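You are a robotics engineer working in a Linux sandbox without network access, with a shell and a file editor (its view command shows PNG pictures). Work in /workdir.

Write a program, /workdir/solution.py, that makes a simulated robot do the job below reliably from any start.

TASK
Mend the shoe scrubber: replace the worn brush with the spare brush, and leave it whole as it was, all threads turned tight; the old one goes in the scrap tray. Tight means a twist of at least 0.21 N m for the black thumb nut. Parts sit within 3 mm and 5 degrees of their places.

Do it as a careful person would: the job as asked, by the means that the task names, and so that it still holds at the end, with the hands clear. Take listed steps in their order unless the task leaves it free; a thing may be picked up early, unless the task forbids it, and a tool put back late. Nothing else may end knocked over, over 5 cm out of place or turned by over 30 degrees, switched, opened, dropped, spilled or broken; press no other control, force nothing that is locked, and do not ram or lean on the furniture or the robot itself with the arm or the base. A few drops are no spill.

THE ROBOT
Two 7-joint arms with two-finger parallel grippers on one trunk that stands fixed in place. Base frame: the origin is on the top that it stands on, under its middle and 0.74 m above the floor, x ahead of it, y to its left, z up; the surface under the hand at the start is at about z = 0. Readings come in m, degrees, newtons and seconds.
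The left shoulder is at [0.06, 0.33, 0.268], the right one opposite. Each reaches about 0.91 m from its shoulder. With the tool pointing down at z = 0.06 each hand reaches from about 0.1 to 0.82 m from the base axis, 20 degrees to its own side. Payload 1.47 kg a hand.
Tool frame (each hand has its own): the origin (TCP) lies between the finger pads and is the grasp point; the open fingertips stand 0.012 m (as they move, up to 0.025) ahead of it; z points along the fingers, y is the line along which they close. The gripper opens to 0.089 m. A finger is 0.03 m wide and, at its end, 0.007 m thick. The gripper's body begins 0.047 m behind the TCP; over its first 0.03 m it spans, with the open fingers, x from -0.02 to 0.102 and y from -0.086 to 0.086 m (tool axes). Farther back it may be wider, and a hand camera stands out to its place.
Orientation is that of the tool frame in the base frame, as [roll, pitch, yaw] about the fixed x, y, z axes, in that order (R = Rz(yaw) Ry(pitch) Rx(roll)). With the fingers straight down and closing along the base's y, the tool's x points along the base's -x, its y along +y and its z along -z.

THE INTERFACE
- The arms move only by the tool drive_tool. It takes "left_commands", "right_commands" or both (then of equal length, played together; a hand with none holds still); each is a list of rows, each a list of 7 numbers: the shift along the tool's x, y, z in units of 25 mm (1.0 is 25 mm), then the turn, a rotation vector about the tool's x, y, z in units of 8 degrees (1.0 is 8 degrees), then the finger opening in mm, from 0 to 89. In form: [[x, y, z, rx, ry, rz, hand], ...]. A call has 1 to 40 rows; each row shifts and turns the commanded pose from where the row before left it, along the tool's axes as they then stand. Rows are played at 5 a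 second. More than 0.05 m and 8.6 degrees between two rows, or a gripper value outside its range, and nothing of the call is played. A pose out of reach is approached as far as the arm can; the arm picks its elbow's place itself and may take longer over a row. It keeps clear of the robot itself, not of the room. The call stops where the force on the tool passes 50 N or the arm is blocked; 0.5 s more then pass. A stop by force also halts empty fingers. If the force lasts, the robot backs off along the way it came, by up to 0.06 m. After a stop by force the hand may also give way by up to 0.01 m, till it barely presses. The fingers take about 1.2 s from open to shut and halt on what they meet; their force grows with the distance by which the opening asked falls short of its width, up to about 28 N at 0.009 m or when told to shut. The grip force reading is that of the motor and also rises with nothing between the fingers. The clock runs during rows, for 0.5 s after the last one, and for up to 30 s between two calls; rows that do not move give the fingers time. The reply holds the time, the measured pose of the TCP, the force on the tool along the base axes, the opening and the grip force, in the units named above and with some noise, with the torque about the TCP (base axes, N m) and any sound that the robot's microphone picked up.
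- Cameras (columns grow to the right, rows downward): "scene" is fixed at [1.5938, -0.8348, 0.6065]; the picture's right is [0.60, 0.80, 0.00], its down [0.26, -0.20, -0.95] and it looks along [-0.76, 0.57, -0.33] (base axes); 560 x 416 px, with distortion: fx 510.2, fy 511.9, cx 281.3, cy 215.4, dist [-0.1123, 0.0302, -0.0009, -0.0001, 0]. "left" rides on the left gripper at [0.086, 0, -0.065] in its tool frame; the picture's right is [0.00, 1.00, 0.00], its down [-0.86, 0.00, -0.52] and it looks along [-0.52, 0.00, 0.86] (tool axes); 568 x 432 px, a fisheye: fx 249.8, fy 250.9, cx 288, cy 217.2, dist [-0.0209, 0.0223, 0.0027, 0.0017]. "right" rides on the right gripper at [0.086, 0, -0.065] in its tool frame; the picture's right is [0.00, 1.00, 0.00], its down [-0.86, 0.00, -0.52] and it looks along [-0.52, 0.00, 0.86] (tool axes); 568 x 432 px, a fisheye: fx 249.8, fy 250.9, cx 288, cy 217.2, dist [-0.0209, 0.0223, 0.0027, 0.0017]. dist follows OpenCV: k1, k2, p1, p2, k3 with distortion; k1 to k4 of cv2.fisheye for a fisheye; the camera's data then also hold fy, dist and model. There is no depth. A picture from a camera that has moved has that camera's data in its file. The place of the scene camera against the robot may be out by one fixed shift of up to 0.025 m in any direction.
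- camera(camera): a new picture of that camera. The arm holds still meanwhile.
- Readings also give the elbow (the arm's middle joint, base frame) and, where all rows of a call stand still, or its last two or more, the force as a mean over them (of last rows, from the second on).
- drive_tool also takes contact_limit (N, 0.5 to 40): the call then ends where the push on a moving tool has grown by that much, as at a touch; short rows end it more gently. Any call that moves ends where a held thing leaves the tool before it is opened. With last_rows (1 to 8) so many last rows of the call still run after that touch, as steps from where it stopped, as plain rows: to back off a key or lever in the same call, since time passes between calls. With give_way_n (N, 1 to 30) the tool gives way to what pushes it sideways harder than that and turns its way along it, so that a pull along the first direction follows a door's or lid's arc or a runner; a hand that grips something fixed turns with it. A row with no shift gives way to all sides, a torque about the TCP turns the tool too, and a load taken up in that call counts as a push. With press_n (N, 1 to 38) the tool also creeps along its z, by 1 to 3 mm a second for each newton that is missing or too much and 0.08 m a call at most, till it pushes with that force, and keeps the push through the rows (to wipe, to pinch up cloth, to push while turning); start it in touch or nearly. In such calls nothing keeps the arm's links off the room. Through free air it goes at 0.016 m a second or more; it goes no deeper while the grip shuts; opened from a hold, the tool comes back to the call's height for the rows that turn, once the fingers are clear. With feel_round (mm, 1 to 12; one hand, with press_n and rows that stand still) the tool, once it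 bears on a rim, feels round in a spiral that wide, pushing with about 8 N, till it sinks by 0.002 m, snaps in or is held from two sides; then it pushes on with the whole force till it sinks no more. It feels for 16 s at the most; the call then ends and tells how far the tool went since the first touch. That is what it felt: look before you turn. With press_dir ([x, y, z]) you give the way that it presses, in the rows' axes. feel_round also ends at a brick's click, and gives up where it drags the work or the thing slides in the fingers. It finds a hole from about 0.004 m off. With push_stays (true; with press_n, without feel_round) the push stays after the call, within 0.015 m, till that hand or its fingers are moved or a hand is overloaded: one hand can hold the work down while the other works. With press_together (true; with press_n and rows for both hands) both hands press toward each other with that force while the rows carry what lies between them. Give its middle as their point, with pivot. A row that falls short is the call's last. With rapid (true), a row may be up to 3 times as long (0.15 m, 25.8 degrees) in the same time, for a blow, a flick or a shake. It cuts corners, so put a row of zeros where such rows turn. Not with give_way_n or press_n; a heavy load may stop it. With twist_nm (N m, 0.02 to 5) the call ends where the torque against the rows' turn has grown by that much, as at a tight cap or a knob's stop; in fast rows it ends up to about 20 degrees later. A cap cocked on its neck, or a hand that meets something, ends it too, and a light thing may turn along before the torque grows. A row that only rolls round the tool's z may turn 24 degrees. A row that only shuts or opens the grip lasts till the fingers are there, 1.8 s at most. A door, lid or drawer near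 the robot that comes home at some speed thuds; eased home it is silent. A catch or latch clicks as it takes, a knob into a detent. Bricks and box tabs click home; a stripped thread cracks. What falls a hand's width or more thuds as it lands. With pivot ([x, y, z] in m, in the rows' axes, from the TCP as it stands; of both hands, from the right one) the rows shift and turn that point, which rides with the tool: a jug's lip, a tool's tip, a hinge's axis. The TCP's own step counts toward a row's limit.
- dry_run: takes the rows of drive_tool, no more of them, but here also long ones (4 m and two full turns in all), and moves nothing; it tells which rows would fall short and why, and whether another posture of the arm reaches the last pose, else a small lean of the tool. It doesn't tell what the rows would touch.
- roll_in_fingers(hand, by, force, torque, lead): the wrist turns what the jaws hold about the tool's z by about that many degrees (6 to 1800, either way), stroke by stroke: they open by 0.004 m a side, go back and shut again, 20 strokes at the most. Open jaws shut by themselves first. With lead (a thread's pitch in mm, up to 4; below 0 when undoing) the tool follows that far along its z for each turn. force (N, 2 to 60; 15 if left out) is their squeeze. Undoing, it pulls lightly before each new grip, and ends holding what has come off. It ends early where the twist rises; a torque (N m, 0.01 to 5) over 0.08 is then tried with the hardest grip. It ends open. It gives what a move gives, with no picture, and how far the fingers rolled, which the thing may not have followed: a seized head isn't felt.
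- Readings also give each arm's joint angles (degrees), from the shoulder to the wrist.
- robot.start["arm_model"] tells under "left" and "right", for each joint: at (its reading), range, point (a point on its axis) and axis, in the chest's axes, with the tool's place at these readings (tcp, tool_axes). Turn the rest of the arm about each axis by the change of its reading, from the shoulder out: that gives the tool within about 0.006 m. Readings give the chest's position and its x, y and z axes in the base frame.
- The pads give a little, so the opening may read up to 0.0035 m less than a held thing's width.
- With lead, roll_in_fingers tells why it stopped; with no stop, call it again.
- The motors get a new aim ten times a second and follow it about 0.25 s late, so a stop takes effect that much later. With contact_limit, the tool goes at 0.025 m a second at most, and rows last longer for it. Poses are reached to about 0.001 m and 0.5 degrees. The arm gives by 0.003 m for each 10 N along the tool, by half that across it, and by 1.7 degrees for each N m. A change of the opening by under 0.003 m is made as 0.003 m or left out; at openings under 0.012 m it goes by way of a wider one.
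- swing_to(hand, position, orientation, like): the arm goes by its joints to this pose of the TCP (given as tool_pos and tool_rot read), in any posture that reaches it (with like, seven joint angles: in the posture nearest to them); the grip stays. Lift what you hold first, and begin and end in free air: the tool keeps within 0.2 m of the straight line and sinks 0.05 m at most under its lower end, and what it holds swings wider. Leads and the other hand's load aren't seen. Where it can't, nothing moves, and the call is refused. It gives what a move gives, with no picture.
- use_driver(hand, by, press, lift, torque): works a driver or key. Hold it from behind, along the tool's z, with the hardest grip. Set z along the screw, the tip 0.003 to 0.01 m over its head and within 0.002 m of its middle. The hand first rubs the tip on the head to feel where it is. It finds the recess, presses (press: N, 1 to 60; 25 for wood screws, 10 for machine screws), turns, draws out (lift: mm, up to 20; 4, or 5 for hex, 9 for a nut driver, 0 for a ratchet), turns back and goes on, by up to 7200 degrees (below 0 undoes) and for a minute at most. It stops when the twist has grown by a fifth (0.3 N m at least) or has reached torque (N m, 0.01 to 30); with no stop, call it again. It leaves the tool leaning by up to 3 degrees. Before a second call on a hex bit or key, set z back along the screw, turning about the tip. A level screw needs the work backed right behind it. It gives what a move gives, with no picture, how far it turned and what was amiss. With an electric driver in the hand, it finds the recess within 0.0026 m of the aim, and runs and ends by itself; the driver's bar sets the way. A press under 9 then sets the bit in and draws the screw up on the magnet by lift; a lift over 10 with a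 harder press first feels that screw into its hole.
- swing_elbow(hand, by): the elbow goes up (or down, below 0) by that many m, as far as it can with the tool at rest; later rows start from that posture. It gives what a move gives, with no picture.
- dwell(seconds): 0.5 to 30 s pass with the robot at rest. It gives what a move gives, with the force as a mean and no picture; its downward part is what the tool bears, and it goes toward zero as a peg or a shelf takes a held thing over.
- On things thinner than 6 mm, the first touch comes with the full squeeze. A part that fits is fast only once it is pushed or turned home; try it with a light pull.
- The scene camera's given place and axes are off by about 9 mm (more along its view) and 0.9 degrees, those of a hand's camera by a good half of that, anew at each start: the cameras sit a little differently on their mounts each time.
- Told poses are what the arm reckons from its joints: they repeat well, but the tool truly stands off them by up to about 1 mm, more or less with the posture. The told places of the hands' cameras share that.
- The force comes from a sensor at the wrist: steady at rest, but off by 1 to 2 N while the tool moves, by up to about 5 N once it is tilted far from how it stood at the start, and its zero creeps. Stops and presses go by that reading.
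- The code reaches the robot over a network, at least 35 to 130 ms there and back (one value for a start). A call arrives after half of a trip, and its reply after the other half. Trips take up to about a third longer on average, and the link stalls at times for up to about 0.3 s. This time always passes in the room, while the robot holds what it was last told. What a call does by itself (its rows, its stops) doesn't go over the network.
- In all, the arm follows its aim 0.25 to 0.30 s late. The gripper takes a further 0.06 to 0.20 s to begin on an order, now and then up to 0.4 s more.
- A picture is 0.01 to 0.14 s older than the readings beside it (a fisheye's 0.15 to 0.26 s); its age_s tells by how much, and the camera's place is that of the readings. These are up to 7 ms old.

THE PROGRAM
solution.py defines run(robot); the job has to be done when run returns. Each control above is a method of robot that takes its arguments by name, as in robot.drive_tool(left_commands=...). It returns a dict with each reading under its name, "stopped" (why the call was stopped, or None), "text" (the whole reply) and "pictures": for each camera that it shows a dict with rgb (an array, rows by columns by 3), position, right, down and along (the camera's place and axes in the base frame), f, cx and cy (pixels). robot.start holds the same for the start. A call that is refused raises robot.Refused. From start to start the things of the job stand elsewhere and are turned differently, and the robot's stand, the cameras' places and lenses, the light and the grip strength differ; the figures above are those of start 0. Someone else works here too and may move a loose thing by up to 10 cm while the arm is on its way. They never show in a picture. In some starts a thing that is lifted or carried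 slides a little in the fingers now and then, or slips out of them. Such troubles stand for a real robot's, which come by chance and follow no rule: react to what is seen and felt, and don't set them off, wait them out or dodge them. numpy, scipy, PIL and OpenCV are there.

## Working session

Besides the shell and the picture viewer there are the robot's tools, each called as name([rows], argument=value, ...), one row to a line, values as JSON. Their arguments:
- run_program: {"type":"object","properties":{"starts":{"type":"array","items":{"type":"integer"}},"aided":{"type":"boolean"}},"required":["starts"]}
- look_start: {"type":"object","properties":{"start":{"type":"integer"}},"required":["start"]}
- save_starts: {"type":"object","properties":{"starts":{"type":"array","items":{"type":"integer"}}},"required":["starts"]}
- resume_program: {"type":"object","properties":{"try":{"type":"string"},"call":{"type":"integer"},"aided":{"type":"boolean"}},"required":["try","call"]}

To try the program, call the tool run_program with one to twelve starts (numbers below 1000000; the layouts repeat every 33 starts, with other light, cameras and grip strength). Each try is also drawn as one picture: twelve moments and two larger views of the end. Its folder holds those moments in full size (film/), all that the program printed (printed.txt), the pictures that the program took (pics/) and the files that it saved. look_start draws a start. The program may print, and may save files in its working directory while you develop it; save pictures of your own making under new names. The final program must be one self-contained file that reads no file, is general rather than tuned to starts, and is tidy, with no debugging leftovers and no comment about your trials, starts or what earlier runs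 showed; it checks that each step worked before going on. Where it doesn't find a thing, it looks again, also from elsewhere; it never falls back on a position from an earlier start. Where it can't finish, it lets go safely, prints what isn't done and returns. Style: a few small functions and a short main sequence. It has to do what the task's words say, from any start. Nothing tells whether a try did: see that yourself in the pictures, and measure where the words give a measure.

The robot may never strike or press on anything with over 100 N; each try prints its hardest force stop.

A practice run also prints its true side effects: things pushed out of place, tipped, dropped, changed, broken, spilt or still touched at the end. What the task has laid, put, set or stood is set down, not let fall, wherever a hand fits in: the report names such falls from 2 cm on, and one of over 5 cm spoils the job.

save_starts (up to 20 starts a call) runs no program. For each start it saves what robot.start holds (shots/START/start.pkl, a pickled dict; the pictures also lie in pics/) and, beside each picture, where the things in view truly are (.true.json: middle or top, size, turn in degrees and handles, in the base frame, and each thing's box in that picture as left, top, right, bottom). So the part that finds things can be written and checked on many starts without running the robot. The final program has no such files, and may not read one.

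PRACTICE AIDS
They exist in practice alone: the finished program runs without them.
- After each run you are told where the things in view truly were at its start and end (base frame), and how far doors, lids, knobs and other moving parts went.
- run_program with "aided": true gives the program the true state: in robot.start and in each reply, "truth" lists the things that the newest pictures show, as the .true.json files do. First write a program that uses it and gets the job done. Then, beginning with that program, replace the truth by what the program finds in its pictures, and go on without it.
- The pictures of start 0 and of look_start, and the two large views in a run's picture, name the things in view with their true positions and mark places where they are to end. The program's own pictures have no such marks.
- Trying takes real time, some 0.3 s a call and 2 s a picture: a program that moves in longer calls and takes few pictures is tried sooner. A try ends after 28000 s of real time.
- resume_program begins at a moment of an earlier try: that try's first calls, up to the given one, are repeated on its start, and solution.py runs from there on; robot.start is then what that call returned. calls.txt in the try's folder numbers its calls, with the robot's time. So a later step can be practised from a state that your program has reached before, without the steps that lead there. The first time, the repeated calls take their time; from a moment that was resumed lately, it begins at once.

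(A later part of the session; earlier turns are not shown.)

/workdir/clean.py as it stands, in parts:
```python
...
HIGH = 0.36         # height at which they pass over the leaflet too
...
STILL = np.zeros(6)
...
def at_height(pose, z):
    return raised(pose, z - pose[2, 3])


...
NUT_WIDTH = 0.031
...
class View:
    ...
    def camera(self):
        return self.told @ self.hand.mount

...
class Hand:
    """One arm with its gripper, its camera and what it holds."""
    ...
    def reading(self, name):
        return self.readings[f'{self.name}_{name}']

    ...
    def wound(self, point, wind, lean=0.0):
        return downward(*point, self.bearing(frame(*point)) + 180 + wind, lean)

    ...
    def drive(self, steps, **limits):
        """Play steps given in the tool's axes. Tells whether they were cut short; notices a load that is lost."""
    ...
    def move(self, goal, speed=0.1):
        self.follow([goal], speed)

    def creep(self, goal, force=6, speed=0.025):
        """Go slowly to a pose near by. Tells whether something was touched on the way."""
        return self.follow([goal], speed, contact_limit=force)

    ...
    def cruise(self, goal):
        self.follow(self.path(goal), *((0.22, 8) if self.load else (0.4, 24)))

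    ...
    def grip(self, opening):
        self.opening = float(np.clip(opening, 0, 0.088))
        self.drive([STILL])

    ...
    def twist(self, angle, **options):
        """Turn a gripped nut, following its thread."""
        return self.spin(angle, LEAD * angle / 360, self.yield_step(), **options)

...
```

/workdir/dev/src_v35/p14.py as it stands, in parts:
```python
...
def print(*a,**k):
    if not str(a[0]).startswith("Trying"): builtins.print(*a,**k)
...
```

View /workdir/v/a.png

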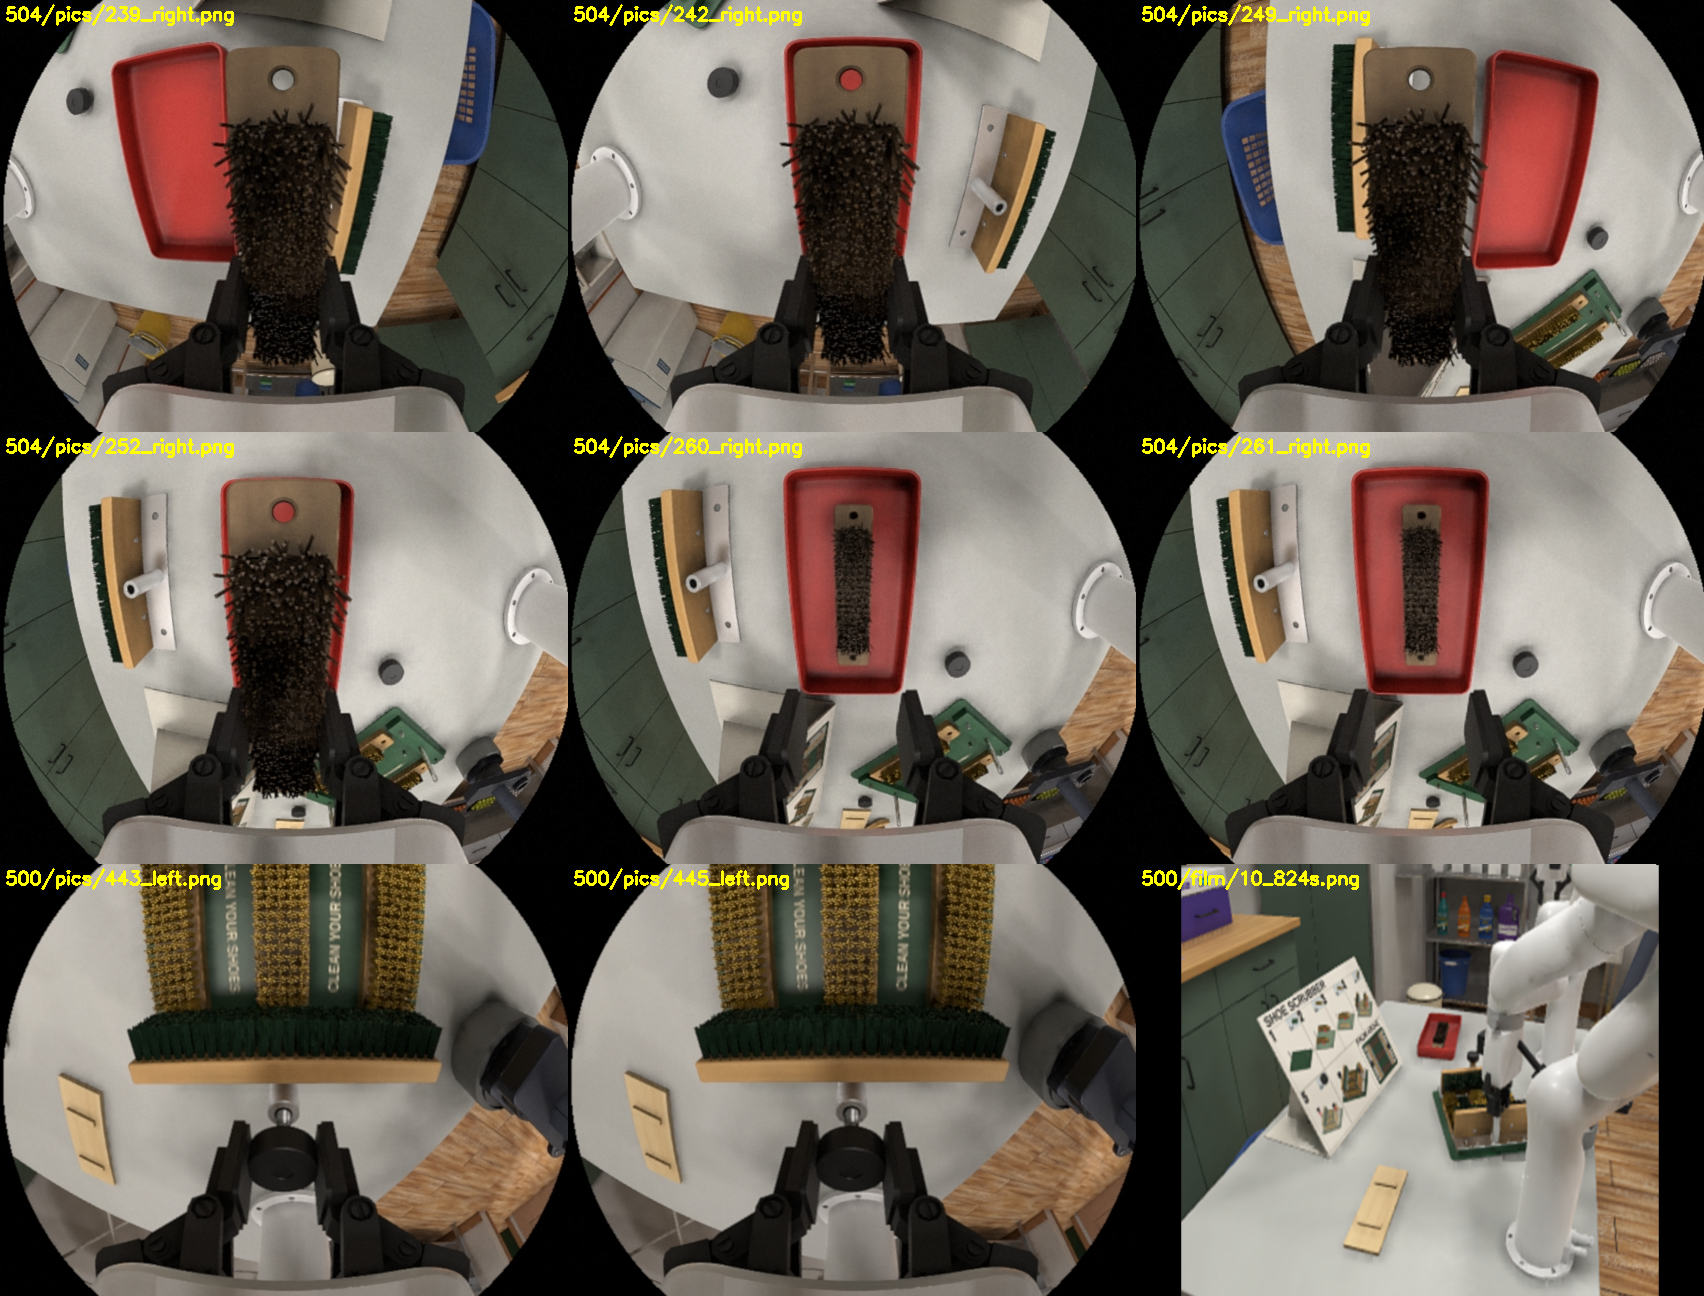

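run_program(starts=[508,511,512,513,514,515,516,518,519,522,524,525], aided=false)

```text
start 508: the program ran to its end; ended at 900 s after 454 calls; force stops 0; side effects: none; picture: runs/035_start508/film.png
truly, at the start (base frame, m): shoe scrubber base middle [0.221, 0.018, 0.048], turned -117.0 degrees; spare brush middle [0.435, 0.345, 0.024], turned 10.0 degrees; yellow sole brush middle [0.155, 0.051, 0.023], turned -117.0 degrees; yellow sole brush middle [0.287, -0.016, 0.023], turned -117.0 degrees; green side brush middle [0.261, 0.097, 0.052], turned 63.0 degrees; green side brush middle [0.181, -0.062, 0.052], turned -117.0 degrees; black thumb nut middle [0.27, 0.114, 0.093], turned -117.0 degrees; black thumb nut middle [0.172, -0.079, 0.094], turned -117.0 degrees; worn brush middle [0.221, 0.018, 0.023], turned -117.0 degrees; scrap top [0.39, -0.326, 0.004], turned -90.0 degrees; scrap tray middle [0.39, -0.326, 0.018], turned -90.0 degrees; brush rest middle [0.392, 0.354, 0.008], turned -88.0 degrees; shoe scrubber leaflet middle [0.613, 0.016, 0.133], turned -92.0 degrees
truly, at the end (base frame, m): shoe scrubber base middle [0.221, 0.018, 0.048], turned -117.0 degrees; spare brush middle [0.221, 0.017, 0.023], turned -117.0 degrees; yellow sole brush middle [0.155, 0.051, 0.023], turned -117.0 degrees; yellow sole brush middle [0.287, -0.016, 0.023], turned -117.0 degrees; green side brush middle [0.261, 0.097, 0.052], turned 63.0 degrees; green side brush middle [0.18, -0.062, 0.052], turned -117.0 degrees; black thumb nut middle [0.269, 0.114, 0.093], turned -49.0 degrees; black thumb nut middle [0.172, -0.079, 0.093], turned -46.0 degrees; worn brush middle [0.388, -0.325, 0.02], turned -89.0 degrees; scrap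 top [0.39, -0.326, 0.004], turned -90.0 degrees
Trying again: the side brush slipped out of the fingers.
Trying again: the side brush has been moved.
A thumb nut is tight at 0.33 N m.
A thumb nut is tight at 0.36 N m.
The scrubber is mended.

start 511: the program ran to its end; ended at 811 s after 415 calls; force stops 0; side effects: none; picture: runs/035_start511/film.png
truly, at the start (base frame, m): shoe scrubber base middle [0.224, 0.097, 0.048], turned -107.0 degrees; spare brush middle [0.374, 0.502, 0.025], turned -83.0 degrees; yellow sole brush middle [0.153, 0.119, 0.023], turned -107.0 degrees; yellow sole brush middle [0.294, 0.075, 0.023], turned -107.0 degrees; green side brush middle [0.25, 0.182, 0.052], turned 73.0 degrees; green side brush middle [0.197, 0.012, 0.052], turned -107.0 degrees; black thumb nut middle [0.256, 0.2, 0.093], turned -107.0 degrees; black thumb nut middle [0.191, -0.006, 0.094], turned -107.0 degrees; worn brush middle [0.224, 0.097, 0.023], turned -107.0 degrees; scrap top [0.412, -0.219, 0.004], turned -95.0 degrees; brush rest middle [0.307, 0.444, 0.008], turned -112.0 degrees; shoe scrubber leaflet middle [0.57, 0.144, 0.133], turned -86.0 degrees; scrap tray middle [0.412, -0.219, 0.018], turned -95.0 degrees
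truly, at the end (base frame, m): shoe scrubber base middle [0.223, 0.096, 0.048], turned -107.0 degrees; spare brush middle [0.223, 0.097, 0.023], turned 72.0 degrees; yellow sole brush middle [0.153, 0.119, 0.023], turned -107.0 degrees; yellow sole brush middle [0.294, 0.074, 0.023], turned -107.0 degrees; green side brush middle [0.25, 0.181, 0.052], turned 73.0 degrees; green side brush middle [0.197, 0.011, 0.052], turned -107.0 degrees; black thumb nut middle [0.255, 0.2, 0.093], turned -42.0 degrees; black thumb nut middle [0.191, -0.007, 0.093], turned -44.0 degrees; worn brush middle [0.428, -0.221, 0.02], turned -95.0 degrees; scrap top [0.412, -0.219, 0.004], turned -95.0 degrees; brush rest middle [0.31, 0.444, 0.008], turned -112.0 degrees
A thumb nut is tight at 0.38 N m.
A thumb nut is tight at 0.42 N m.
The scrubber is mended.

start 512: the program ran to its end; ended at 865 s after 423 calls; force stops 0; side effects: none; picture: runs/035_start512/film.png
truly, at the start (base frame, m): shoe scrubber base middle [0.23, 0.011, 0.048], turned -125.0 degrees; spare brush middle [0.401, 0.385, 0.027], turned -117.0 degrees; yellow sole brush middle [0.169, 0.054, 0.023], turned -125.0 degrees; yellow sole brush middle [0.29, -0.031, 0.023], turned -125.0 degrees; green side brush middle [0.281, 0.084, 0.052], turned 55.0 degrees; green side brush middle [0.179, -0.062, 0.052], turned -125.0 degrees; black thumb nut middle [0.292, 0.099, 0.093], turned -125.0 degrees; black thumb nut middle [0.168, -0.077, 0.094], turned -125.0 degrees; worn brush middle [0.23, 0.011, 0.023], turned -125.0 degrees; scrap top [0.366, -0.328, 0.004], turned -83.0 degrees; scrap tray middle [0.366, -0.328, 0.018], turned -83.0 degrees; shoe scrubber leaflet middle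 [0.618, 0.006, 0.133], turned -92.0 degrees; brush rest middle [0.388, 0.301, 0.008], turned -100.0 degrees
truly, at the end (base frame, m): shoe scrubber base middle [0.229, 0.012, 0.048], turned -125.0 degrees; spare brush middle [0.23, 0.011, 0.023], turned 55.0 degrees; yellow sole brush middle [0.169, 0.054, 0.023], turned -125.0 degrees; yellow sole brush middle [0.29, -0.031, 0.023], turned -125.0 degrees; green side brush middle [0.281, 0.084, 0.052], turned 55.0 degrees; green side brush middle [0.178, -0.061, 0.052], turned -125.0 degrees; black thumb nut middle [0.291, 0.1, 0.093], turned -55.0 degrees; black thumb nut middle [0.168, -0.077, 0.093], turned -54.0 degrees; worn brush middle [0.383, -0.326, 0.02], turned 96.0 degrees; scrap top [0.366, -0.328, 0.004], turned -83.0 degrees
A thumb nut is tight at 0.35 N m.
A thumb nut is tight at 0.33 N m.
The scrubber is mended.

start 513: the program ran to its end; ended at 863 s after 426 calls; force stops 0; side effects: none; picture: runs/035_start513/film.png
truly, at the start (base frame, m): shoe scrubber base middle [0.249, 0.087, 0.048], turned -93.0 degrees; spare brush middle [0.41, 0.346, 0.029], turned -15.0 degrees; yellow sole brush middle [0.175, 0.091, 0.023], turned -93.0 degrees; yellow sole brush middle [0.323, 0.083, 0.023], turned -93.0 degrees; green side brush middle [0.253, 0.176, 0.052], turned 87.0 degrees; green side brush middle [0.244, -0.002, 0.052], turned -93.0 degrees; black thumb nut middle [0.254, 0.195, 0.093], turned -93.0 degrees; black thumb nut middle [0.243, -0.021, 0.094], turned -93.0 degrees; worn brush middle [0.249, 0.087, 0.023], turned -93.0 degrees; scrap top [0.4, -0.202, 0.004], turned -62.0 degrees; brush rest middle [0.375, 0.35, 0.008], turned -51.0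 degrees; scrap tray middle [0.4, -0.202, 0.018], turned -62.0 degrees; shoe scrubber leaflet middle [0.634, 0.055, 0.133], turned -89.0 degrees
truly, at the end (base frame, m): shoe scrubber base middle [0.249, 0.087, 0.048], turned -93.0 degrees; spare brush middle [0.249, 0.087, 0.023], turned -93.0 degrees; yellow sole brush middle [0.175, 0.091, 0.023], turned -93.0 degrees; yellow sole brush middle [0.323, 0.083, 0.023], turned -93.0 degrees; green side brush middle [0.253, 0.176, 0.052], turned 87.0 degrees; green side brush middle [0.245, -0.002, 0.052], turned -93.0 degrees; black thumb nut middle [0.254, 0.195, 0.093], turned -23.0 degrees; worn brush middle [0.409, -0.18, 0.02], turned -63.0 degrees; scrap top [0.4, -0.202, 0.004], turned -62.0 degrees
Trying again: the side brush has been moved.
A thumb nut is tight at 0.41 N m.
A thumb nut is tight at 0.36 N m.
The scrubber is mended.

start 514: the program ran to its end; ended at 870 s after 427 calls; force stops 0; side effects: none; picture: runs/035_start514/film.png
truly, at the start (base frame, m): shoe scrubber base middle [0.197, 0.093, 0.048], turned -98.0 degrees; spare brush middle [0.411, 0.22, 0.027], turned 80.0 degrees; yellow sole brush middle [0.124, 0.104, 0.023], turned -98.0 degrees; yellow sole brush middle [0.27, 0.083, 0.023], turned -98.0 degrees; green side brush middle [0.209, 0.181, 0.052], turned 82.0 degrees; green side brush middle [0.184, 0.005, 0.052], turned -98.0 degrees; black thumb nut middle [0.212, 0.2, 0.093], turned -98.0 degrees; black thumb nut middle [0.181, -0.014, 0.094], turned -98.0 degrees; worn brush middle [0.197, 0.093, 0.023], turned -98.0 degrees; scrap top [0.429, -0.344, 0.004], turned -93.0 degrees; shoe scrubber leaflet middle [0.605, 0.042, 0.133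], turned -91.0 degrees; scrap tray middle [0.429, -0.344, 0.018], turned -93.0 degrees
truly, at the end (base frame, m): shoe scrubber base middle [0.196, 0.094, 0.048], turned -98.0 degrees; spare brush middle [0.196, 0.094, 0.023], turned 82.0 degrees; yellow sole brush middle [0.123, 0.104, 0.023], turned -98.0 degrees; yellow sole brush middle [0.27, 0.083, 0.023], turned -98.0 degrees; green side brush middle [0.209, 0.182, 0.052], turned 82.0 degrees; green side brush middle [0.184, 0.006, 0.052], turned -98.0 degrees; black thumb nut middle [0.212, 0.201, 0.093], turned -31.0 degrees; black thumb nut middle [0.181, -0.013, 0.093], turned -24.0 degrees; worn brush middle [0.429, -0.341, 0.02], turned -93.0 degrees; scrap top [0.429, -0.344, 0.004], turned -93.0 degrees
A thumb nut is tight at 0.37 N m.
A thumb nut is tight at 0.33 N m.
The scrubber is mended.

start 515: the program ran to its end; ended at 866 s after 423 calls; force stops 0; side effects: none; picture: runs/035_start515/film.png
truly, at the start (base frame, m): shoe scrubber base middle [0.185, 0.033, 0.048], turned -89.0 degrees; spare brush middle [0.394, 0.404, 0.023], turned -126.0 degrees; yellow sole brush middle [0.111, 0.031, 0.023], turned -89.0 degrees; yellow sole brush middle [0.259, 0.034, 0.023], turned -89.0 degrees; green side brush middle [0.183, 0.122, 0.052], turned 91.0 degrees; green side brush middle [0.187, -0.056, 0.052], turned -89.0 degrees; black thumb nut middle [0.183, 0.141, 0.093], turned -89.0 degrees; black thumb nut middle [0.187, -0.075, 0.094], turned -89.0 degrees; worn brush middle [0.185, 0.033, 0.023], turned -89.0 degrees; scrap top [0.387, -0.308, 0.004], turned -72.0 degrees; scrap tray middle [0.387, -0.308, 0.018], turned -72.0 degrees; shoe scrubber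 leaflet middle [0.619, -0.013, 0.133], turned -88.0 degrees; brush rest middle [0.429, 0.345, 0.008], turned -106.0 degrees
truly, at the end (base frame, m): shoe scrubber base middle [0.185, 0.033, 0.048], turned -89.0 degrees; spare brush middle [0.185, 0.034, 0.023], turned 91.0 degrees; yellow sole brush middle [0.111, 0.032, 0.023], turned -89.0 degrees; yellow sole brush middle [0.259, 0.035, 0.023], turned -89.0 degrees; green side brush middle [0.183, 0.122, 0.052], turned 91.0 degrees; green side brush middle [0.187, -0.055, 0.052], turned -89.0 degrees; black thumb nut middle [0.183, 0.141, 0.093], turned -22.0 degrees; worn brush middle [0.387, -0.309, 0.02], turned 108.0 degrees; scrap top [0.387, -0.308, 0.004], turned -72.0 degrees
A thumb nut is tight at 0.33 N m.
A thumb nut is tight at 0.33 N m.
The scrubber is mended.

start 516: the program ran to its end; ended at 848 s after 422 calls; force stops 0; side effects: none; picture: runs/035_start516/film.png
truly, at the start (base frame, m): shoe scrubber base middle [0.304, 0.106, 0.048], turned -63.0 degrees; spare brush middle [0.44, 0.421, 0.025], turned 166.0 degrees; yellow sole brush middle [0.238, 0.072, 0.023], turned -63.0 degrees; yellow sole brush middle [0.37, 0.14, 0.023], turned -63.0 degrees; green side brush middle [0.263, 0.185, 0.052], turned 117.0 degrees; green side brush middle [0.345, 0.027, 0.052], turned -63.0 degrees; black thumb nut middle [0.255, 0.202, 0.093], turned -63.0 degrees; black thumb nut middle [0.353, 0.01, 0.094], turned -63.0 degrees; worn brush middle [0.304, 0.106, 0.023], turned -63.0 degrees; scrap top [0.42, -0.229, 0.004], turned -94.0 degrees; brush rest middle [0.411, 0.43, 0.008], turned -120.0 degrees; scrap tray middle [0.42, -0.229, 0.018], turned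 -94.0 degrees; shoe scrubber leaflet middle [0.617, 0.073, 0.133], turned -92.0 degrees
truly, at the end (base frame, m): shoe scrubber base middle [0.304, 0.106, 0.048], turned -63.0 degrees; spare brush middle [0.304, 0.106, 0.023], turned 117.0 degrees; yellow sole brush middle [0.238, 0.073, 0.023], turned -63.0 degrees; yellow sole brush middle [0.37, 0.14, 0.023], turned -63.0 degrees; green side brush middle [0.263, 0.185, 0.052], turned 117.0 degrees; green side brush middle [0.346, 0.027, 0.052], turned -63.0 degrees; black thumb nut middle [0.255, 0.202, 0.093], turned 6.0 degrees; black thumb nut middle [0.353, 0.01, 0.093], turned -31.0 degrees; worn brush middle [0.418, -0.23, 0.02], turned -94.0 degrees; scrap top [0.42, -0.229, 0.004], turned -94.0 degrees
A thumb nut is tight at 0.45 N m.
A thumb nut is tight at 0.33 N m.
The scrubber is mended.

start 518: the program ran to its end; ended at 820 s after 427 calls; force stops 0; side effects: none; picture: runs/035_start518/film.png
truly, at the start (base frame, m): shoe scrubber base middle [0.211, 0.118, 0.048], turned -82.0 degrees; spare brush middle [0.373, 0.415, 0.03], turned -160.0 degrees; yellow sole brush middle [0.138, 0.108, 0.023], turned -82.0 degrees; yellow sole brush middle [0.284, 0.129, 0.023], turned -82.0 degrees; green side brush middle [0.199, 0.206, 0.052], turned 98.0 degrees; green side brush middle [0.224, 0.03, 0.052], turned -82.0 degrees; black thumb nut middle [0.196, 0.225, 0.093], turned -82.0 degrees; black thumb nut middle [0.226, 0.011, 0.094], turned -82.0 degrees; worn brush middle [0.211, 0.118, 0.023], turned -82.0 degrees; scrap top [0.389, -0.218, 0.004], turned -114.0 degrees; brush rest middle [0.381, 0.453, 0.008], turned -109.0 degrees; shoe scrubber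 leaflet middle [0.626, 0.136, 0.133], turned -93.0 degrees; scrap tray middle [0.389, -0.218, 0.018], turned -114.0 degrees
truly, at the end (base frame, m): shoe scrubber base middle [0.211, 0.118, 0.048], turned -82.0 degrees; spare brush middle [0.211, 0.118, 0.023], turned 98.0 degrees; yellow sole brush middle [0.138, 0.108, 0.023], turned -82.0 degrees; yellow sole brush middle [0.284, 0.129, 0.023], turned -82.0 degrees; green side brush middle [0.199, 0.206, 0.052], turned 98.0 degrees; green side brush middle [0.223, 0.029, 0.052], turned -82.0 degrees; black thumb nut middle [0.196, 0.225, 0.093], turned 107.0 degrees; black thumb nut middle [0.226, 0.011, 0.093], turned -10.0 degrees; worn brush middle [0.396, -0.202, 0.02], turned -114.0 degrees; scrap top [0.389, -0.218, 0.004], turned -114.0 degrees
A thumb nut is tight at 0.37 N m.
A thumb nut is tight at 0.38 N m.
The scrubber is mended.

start 519: the program ran to its end; ended at 806 s after 419 calls; force stops 0; side effects: none; picture: runs/035_start519/film.png
truly, at the start (base frame, m): shoe scrubber base middle [0.221, 0.13, 0.048], turned -93.0 degrees; spare brush middle [0.399, 0.467, 0.028], turned -50.0 degrees; yellow sole brush middle [0.147, 0.134, 0.023], turned -93.0 degrees; yellow sole brush middle [0.295, 0.125, 0.023], turned -93.0 degrees; green side brush middle [0.227, 0.219, 0.052], turned 87.0 degrees; green side brush middle [0.216, 0.041, 0.052], turned -93.0 degrees; black thumb nut middle [0.228, 0.238, 0.093], turned -93.0 degrees; black thumb nut middle [0.215, 0.022, 0.093], turned -93.0 degrees; worn brush middle [0.221, 0.13, 0.023], turned -93.0 degrees; scrap top [0.376, -0.252, 0.004], turned -93.0 degrees; brush rest middle [0.384, 0.386, 0.008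], turned -87.0 degrees; shoe scrubber leaflet middle [0.616, 0.144, 0.133], turned -87.0 degrees; scrap tray middle [0.376, -0.252, 0.018], turned -93.0 degrees
truly, at the end (base frame, m): shoe scrubber base middle [0.221, 0.13, 0.048], turned -93.0 degrees; spare brush middle [0.221, 0.13, 0.023], turned -94.0 degrees; yellow sole brush middle [0.147, 0.134, 0.023], turned -93.0 degrees; yellow sole brush middle [0.295, 0.126, 0.023], turned -93.0 degrees; green side brush middle [0.227, 0.219, 0.052], turned 86.0 degrees; green side brush middle [0.216, 0.042, 0.052], turned -94.0 degrees; black thumb nut middle [0.227, 0.238, 0.093], turned -29.0 degrees; black thumb nut middle [0.215, 0.022, 0.093], turned -73.0 degrees; worn brush middle [0.393, -0.237, 0.02], turned -93.0 degrees
A thumb nut is tight at 0.34 N m.
A thumb nut is tight at 0.38 N m.
The scrubber is mended.

start 522: the program ran to its end; ended at 983 s after 488 calls; force stops 0; side effects: none; picture: runs/035_start522/film.png
truly, at the start (base frame, m): shoe scrubber base middle [0.239, 0.013, 0.048], turned -63.0 degrees; spare brush middle [0.387, 0.328, 0.031], turned 100.0 degrees; yellow sole brush middle [0.173, -0.021, 0.023], turned -63.0 degrees; yellow sole brush middle [0.305, 0.046, 0.023], turned -63.0 degrees; green side brush middle [0.199, 0.092, 0.052], turned 117.0 degrees; green side brush middle [0.28, -0.066, 0.052], turned -63.0 degrees; black thumb nut middle [0.19, 0.109, 0.093], turned -63.0 degrees; black thumb nut middle [0.288, -0.083, 0.094], turned -63.0 degrees; worn brush middle [0.239, 0.013, 0.023], turned -63.0 degrees; scrap top [0.425, -0.317, 0.004], turned -102.0 degrees; shoe scrubber leaflet middle [0.6, 0.068, 0.133], turned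 -94.0 degrees; brush rest middle [0.404, 0.306, 0.008], turned -72.0 degrees; scrap tray middle [0.425, -0.317, 0.018], turned -102.0 degrees
truly, at the end (base frame, m): shoe scrubber base middle [0.239, 0.013, 0.048], turned -63.0 degrees; spare brush middle [0.239, 0.013, 0.023], turned -63.0 degrees; yellow sole brush middle [0.173, -0.021, 0.023], turned -63.0 degrees; yellow sole brush middle [0.305, 0.046, 0.023], turned -63.0 degrees; green side brush middle [0.199, 0.092, 0.052], turned 117.0 degrees; green side brush middle [0.279, -0.066, 0.052], turned -63.0 degrees; black thumb nut middle [0.19, 0.109, 0.093], turned 34.0 degrees; black thumb nut middle [0.288, -0.083, 0.093], turned -145.0 degrees; worn brush middle [0.441, -0.32, 0.02], turned 78.0 degrees; scrap top [0.425, -0.317, 0.004], turned -102.0 degrees
Trying again: the worn brush found no footing.
Trying again: the spare brush slipped out of the fingers.
Trying again: the side brush has been moved.
A thumb nut is tight at 0.33 N m.
A thumb nut is tight at 0.33 N m.
The scrubber is mended.

start 524: the program ran to its end; ended at 910 s after 443 calls; force stops 0; side effects: none; picture: runs/035_start524/film.png
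truly, at the start (base frame, m): shoe scrubber base middle [0.181, 0.101, 0.048], turned -94.0 degrees; spare brush middle [0.262, 0.359, 0.026], turned -116.0 degrees; yellow sole brush middle [0.107, 0.106, 0.023], turned -94.0 degrees; yellow sole brush middle [0.255, 0.096, 0.023], turned -94.0 degrees; green side brush middle [0.187, 0.19, 0.052], turned 86.0 degrees; green side brush middle [0.175, 0.012, 0.052], turned -94.0 degrees; black thumb nut middle [0.188, 0.209, 0.093], turned -94.0 degrees; black thumb nut middle [0.174, -0.007, 0.094], turned -94.0 degrees; worn brush middle [0.181, 0.101, 0.023], turned -94.0 degrees; scrap top [0.418, -0.266, 0.004], turned -103.0 degrees; shoe scrubber leaflet middle [0.536, 0.105, 0.133], turned -95.0 degrees; brush rest middle [0.309, 0.371, 0.008], turned -60.0 degrees; scrap tray middle [0.418, -0.266, 0.018], turned -103.0 degrees
truly, at the end (base frame, m): shoe scrubber base middle [0.181, 0.101, 0.048], turned -93.0 degrees; spare brush middle [0.181, 0.101, 0.023], turned 87.0 degrees; yellow sole brush middle [0.107, 0.106, 0.023], turned -93.0 degrees; yellow sole brush middle [0.255, 0.097, 0.023], turned -93.0 degrees; green side brush middle [0.187, 0.19, 0.052], turned 86.0 degrees; green side brush middle [0.176, 0.012, 0.052], turned -94.0 degrees; black thumb nut middle [0.187, 0.209, 0.093], turned 2.0 degrees; black thumb nut middle [0.174, -0.007, 0.093], turned -29.0 degrees; worn brush middle [0.422, -0.25, 0.02], turned -103.0 degrees; scrap top [0.418, -0.266, 0.004], turned -103.0 degrees
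Trying again: the side brush has been moved.
A thumb nut is tight at 0.34 N m.
A thumb nut is tight at 0.39 N m.
The scrubber is mended.

start 525: the program ran to its end; ended at 1008 s after 496 calls; force stops 0; side effects: none; picture: runs/035_start525/film.png
truly, at the start (base frame, m): shoe scrubber base middle [0.267, 0.088, 0.048], turned -99.0 degrees; spare brush middle [0.329, 0.443, 0.028], turned -174.0 degrees; yellow sole brush middle [0.194, 0.099, 0.023], turned -99.0 degrees; yellow sole brush middle [0.34, 0.077, 0.023], turned -99.0 degrees; green side brush middle [0.28, 0.176, 0.052], turned 81.0 degrees; green side brush middle [0.254, 0.0, 0.052], turned -99.0 degrees; black thumb nut middle [0.283, 0.194, 0.093], turned -99.0 degrees; black thumb nut middle [0.251, -0.019, 0.094], turned -99.0 degrees; worn brush middle [0.267, 0.088, 0.023], turned -99.0 degrees; scrap top [0.33, -0.23, 0.004], turned -62.0 degrees; scrap tray middle [0.33, -0.23, 0.018], turned -62.0 degrees; brush rest middle [0.331, 0.371, 0.008], turned -90.0 degrees; shoe scrubber leaflet middle [0.526, 0.154, 0.133], turned -93.0 degrees
truly, at the end (base frame, m): shoe scrubber base middle [0.267, 0.087, 0.048], turned -99.0 degrees; spare brush middle [0.266, 0.087, 0.023], turned 81.0 degrees; yellow sole brush middle [0.193, 0.098, 0.023], turned -99.0 degrees; yellow sole brush middle [0.34, 0.076, 0.023], turned -99.0 degrees; green side brush middle [0.28, 0.174, 0.052], turned 81.0 degrees; green side brush middle [0.254, -0.002, 0.052], turned -98.0 degrees; black thumb nut middle [0.283, 0.194, 0.093], turned -19.0 degrees; black thumb nut middle [0.25, -0.02, 0.093], turned -1.0 degrees; worn brush middle [0.345, -0.223, 0.02], turned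 118.0 degrees; scrap top [0.33, -0.23, 0.004], turned -62.0 degrees
Trying again: the thumb nut slipped out of the fingers.
A thumb nut is tight at 0.37 N m.
A thumb nut is tight at 0.34 N m.
The scrubber is mended.
```

```bash
cd /workdir; cmp solution.py runs/035_start525/solution.py && echo "same file as ran"; python3 - <<'EOF'
import cv2,numpy as np,glob
S=[508,511,512,513,514,515,516,518,519,522,524,525]
ims=[]
for s in S:
    f=sorted(glob.glob(f'runs/035_start{s}/film/*'))[-1]
    ims.append(cv2.putText(cv2.resize(cv2.imread(f),(532,400)),f'{s} {f.split("/")[-1]}',(5,22),0,0.7,(0,255,255),2))
cv2.imwrite('v/a.png',np.vstack([np.hstack(ims[i:i+3]) for i in (0,3,6,9)]))
EOF
for s in 513 515 518 522; do echo $s $(ls runs/035_start$s/pics | grep png | tail -12); ls runs/035_start$s/film | tr '\n' ' '; echo; done
```

```text
same file as ran
513 346_right.png 348_right.png 350_right.png 352_right.png 354_right.png 407_left.png 410_left.png 417_left.png 419_left.png 422_left.png 424_left.png 426_left.png
00_0s.png 01_39s.png 02_66s.png 03_103s.png 04_154s.png 05_195s.png 06_278s.png 07_353s.png 08_491s.png 09_676s.png 10_752s.png 11_863s.png 
515 321_left.png 331_right.png 334_right.png 342_right.png 344_right.png 346_right.png 348_right.png 402_left.png 405_left.png 412_left.png 415_left.png 417_left.png
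00_0s.png 01_45s.png 02_72s.png 03_110s.png 04_147s.png 05_209s.png 06_265s.png 07_372s.png 08_463s.png 09_636s.png 10_747s.png 11_866s.png 
518 327_left.png 330_left.png 338_left.png 340_left.png 342_left.png 393_left.png 396_left.png 403_left.png 405_left.png 407_left.png 409_left.png 411_left.png
00_0s.png 01_24s.png 02_70s.png 03_95s.png 04_141s.png 05_176s.png 06_253s.png 07_321s.png 08_457s.png 09_568s.png 10_740s.png 11_820s.png 
522 402_right.png 405_right.png 412_right.png 414_right.png 416_right.png 470_left.png 473_left.png 480_left.png 482_left.png 484_left.png 486_left.png 488_left.png
00_0s.png 01_38s.png 02_75s.png 03_118s.png 04_174s.png 05_250s.png 06_313s.png 07_437s.png 08_609s.png 09_753s.png 10_882s.png 11_983s.png 
```

View /workdir/v/a.png

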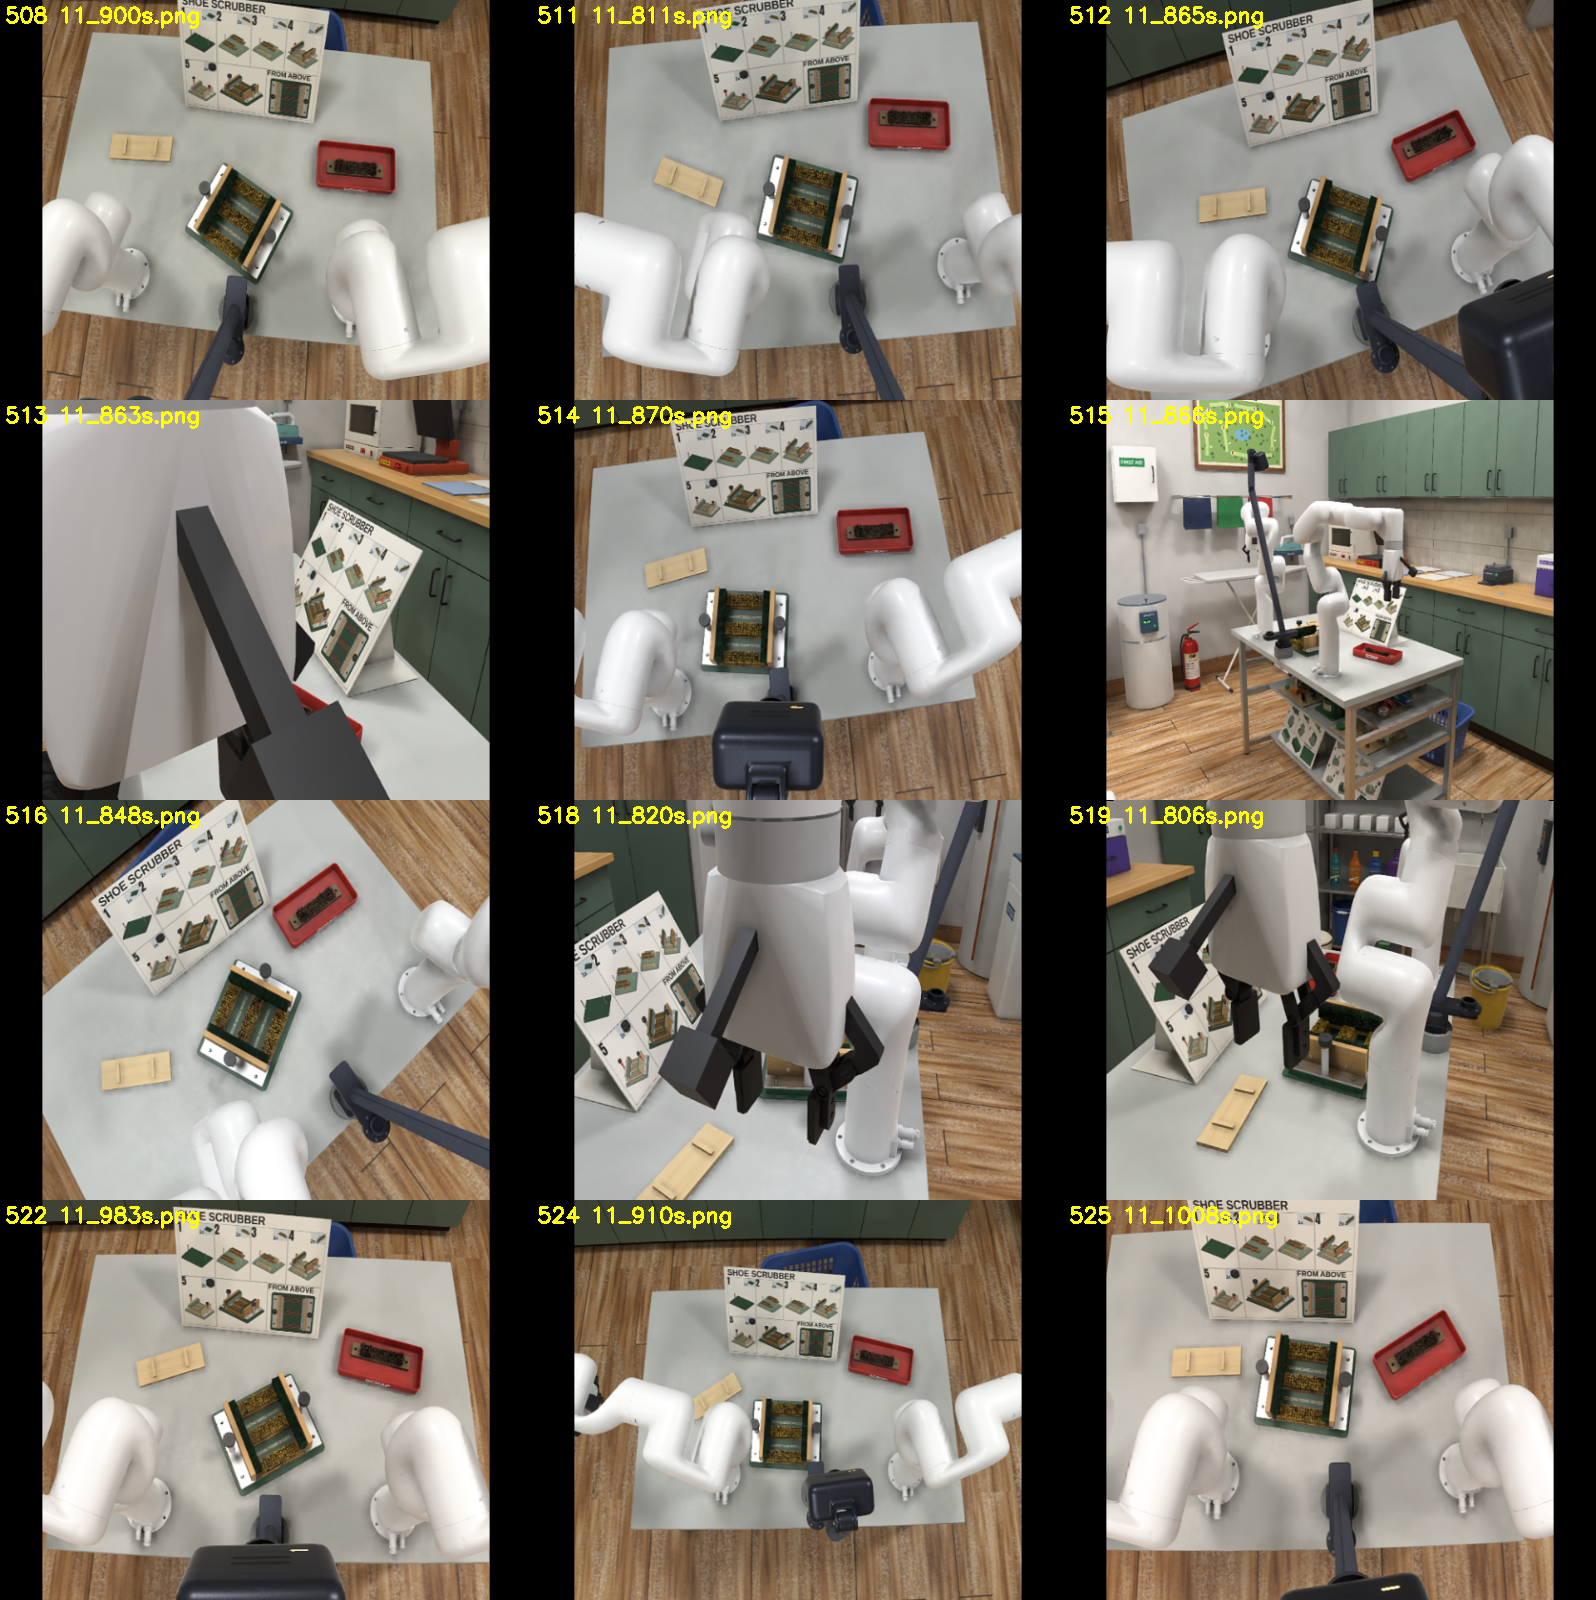

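```bash
cd /workdir; cp solution.py dev/final_v35.py; tail -4 runs/035_start518/calls.txt; tail -2 runs/035_start522/calls.txt; python3 - <<'EOF'
import cv2,numpy as np
fs=['runs/035_start513/pics/417_left.png','runs/035_start513/pics/419_left.png','runs/035_start515/pics/412_left.png','runs/035_start515/pics/415_left.png']
ims=[cv2.putText(cv2.resize(cv2.imread(f),None,fx=1.4,fy=1.4),f[14:],(5,22),0,0.7,(0,255,255),2) for f in fs]
cv2.imwrite('v/a.png',np.vstack([np.hstack(ims[:2]),np.hstack(ims[2:])]))
EOF
cat > src/p16.py <<'EOF'


def run(robot):
    """probe: twist the nuts again from an end state and see whether they turn"""
    class R:
        Refused=robot.Refused; drive_tool=staticmethod(robot.drive_tool); camera=staticmethod(robot.camera); swing_to=staticmethod(robot.swing_to)
    o=robot.dwell(seconds=0.5); pics={n:robot.camera(camera=n)['pictures'][n] for n in('left','right')}
    R.start={**o,'pictures':pics}
    name,side,x,y=NUTS
    h=Hand(R,name,side)
    def yaw():
        t=[t for t in robot.camera(camera=name).get('truth',[]) if 'nut' in t['name'] and norm(np.array(t['centre'][:2])-[x,y])<.02]
        return [(t['centre'],t['yaw']) for t in t]
    h.opening=NUT_WIDTH+.019
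    h.cruise(h.wound((x,y,HIGH),60)); h.move(h.wound((x,y,.16),60)); print('before',yaw())
    for limit in (0.24,0.45):
        h.creep(h.wound((x,y,.111),60)); h.drive([STILL]*3); slack=h.reading('torque')[2]; h.grip(NUT_WIDTH-.012); T=[]
        for _ in range(30):
            h.twist(-2,row=8); T.append(round(h.reading('torque')[2]-slack,2))
            if np.mean(T[-2:])>=limit: break
        h.grip(NUT_WIDTH+.019); h.move(at_height(h.pose,.16)); print('limit',limit,'twists',T,'after',yaw())
        h.move(h.wound((x,y,.16),60))
EOF
(cat clean.py; echo "NUTS=('left',1,0.196,0.225)"; cat src/p16.py) > solution.py; python3 -m py_compile solution.py && echo built
```

```text
424 815.1 s drive_tool
425 818.7 s swing_to
426 819.5 s drive_tool
427 820.2 s swing_to
486 982.0 s drive_tool
487 982.8 s swing_to
built
```

View /workdir/v/a.png

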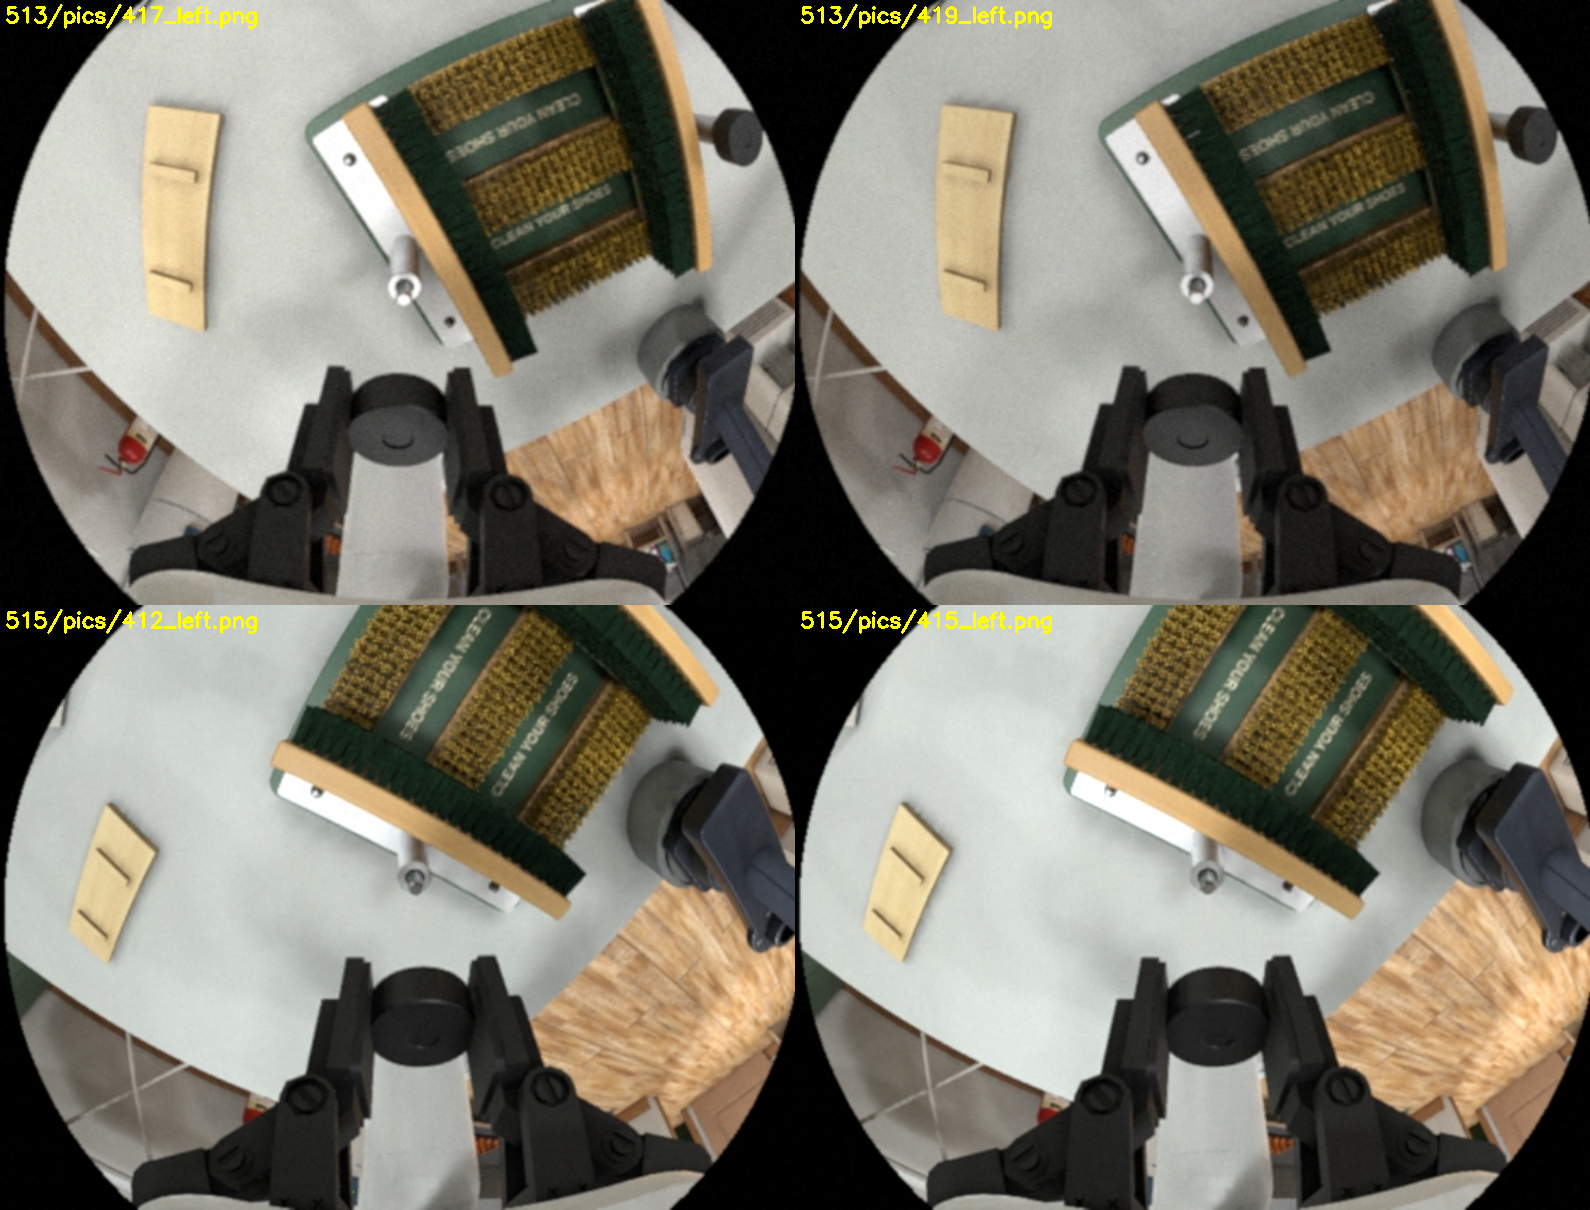

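resume_program(try="runs/035_start518", call=427, aided=true)

```text
start 518: the program ran to its end; ended at 868 s after 37 calls; force stops 0; side effects: none; picture: runs/036_start518/film.png
truly, at the start (base frame, m): shoe scrubber base middle [0.211, 0.118, 0.048], turned -82.0 degrees; spare brush middle [0.373, 0.415, 0.03], turned -160.0 degrees; yellow sole brush middle [0.138, 0.108, 0.023], turned -82.0 degrees; yellow sole brush middle [0.284, 0.129, 0.023], turned -82.0 degrees; green side brush middle [0.199, 0.206, 0.052], turned 98.0 degrees; green side brush middle [0.224, 0.03, 0.052], turned -82.0 degrees; black thumb nut middle [0.196, 0.225, 0.093], turned -82.0 degrees; black thumb nut middle [0.226, 0.011, 0.094], turned -82.0 degrees; worn brush middle [0.211, 0.118, 0.023], turned -82.0 degrees; scrap top [0.389, -0.218, 0.004], turned -114.0 degrees; brush rest middle [0.381, 0.453, 0.008], turned -109.0 degrees; shoe scrubber leaflet middle [0.626, 0.136, 0.133], turned -93.0 degrees; scrap tray middle [0.389, -0.218, 0.018], turned -114.0 degrees
truly, at the end (base frame, m): shoe scrubber base middle [0.211, 0.118, 0.048], turned -82.0 degrees; spare brush middle [0.211, 0.118, 0.023], turned 98.0 degrees; yellow sole brush middle [0.138, 0.108, 0.023], turned -82.0 degrees; yellow sole brush middle [0.284, 0.129, 0.023], turned -82.0 degrees; green side brush middle [0.199, 0.206, 0.052], turned 98.0 degrees; green side brush middle [0.223, 0.029, 0.052], turned -82.0 degrees; black thumb nut middle [0.196, 0.225, 0.093], turned 105.0 degrees; black thumb nut middle [0.226, 0.011, 0.093], turned -10.0 degrees; worn brush middle [0.396, -0.202, 0.02], turned -114.0 degrees; scrap top [0.389, -0.218, 0.004], turned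 -114.0 degrees; brush rest middle [0.381, 0.452, 0.008], turned -109.0 degrees; shoe scrubber leaflet middle [0.626, 0.136, 0.133], turned -93.0 degrees
before [([0.196, 0.225, 0.093], 107.0)]
limit 0.24 twists [0.28] after [([0.196, 0.225, 0.093], 107.0)]
limit 0.45 twists [0.33, 0.23, 0.39, 0.3, 0.27, 0.31, 0.26, 0.09, 0.12, 0.01, -0.04, -0.11, -0.02, 0.16, 0.53, 0.72] after [([0.196, 0.225, 0.093], 105.0)]
```

```bash
cd /workdir; cmp dev/final_v35.py runs/035_start525/solution.py && echo "saved final is the one that ran"; tail -1 runs/035_start515/calls.txt; (cat dev/final_v35.py; echo "NUTS=('right',-1,0.288,-0.083)"; cat src/p16.py) > solution.py; python3 -m py_compile solution.py && echo built
```

```text
saved final is the one that ran
423 866.2 s swing_to
built
```

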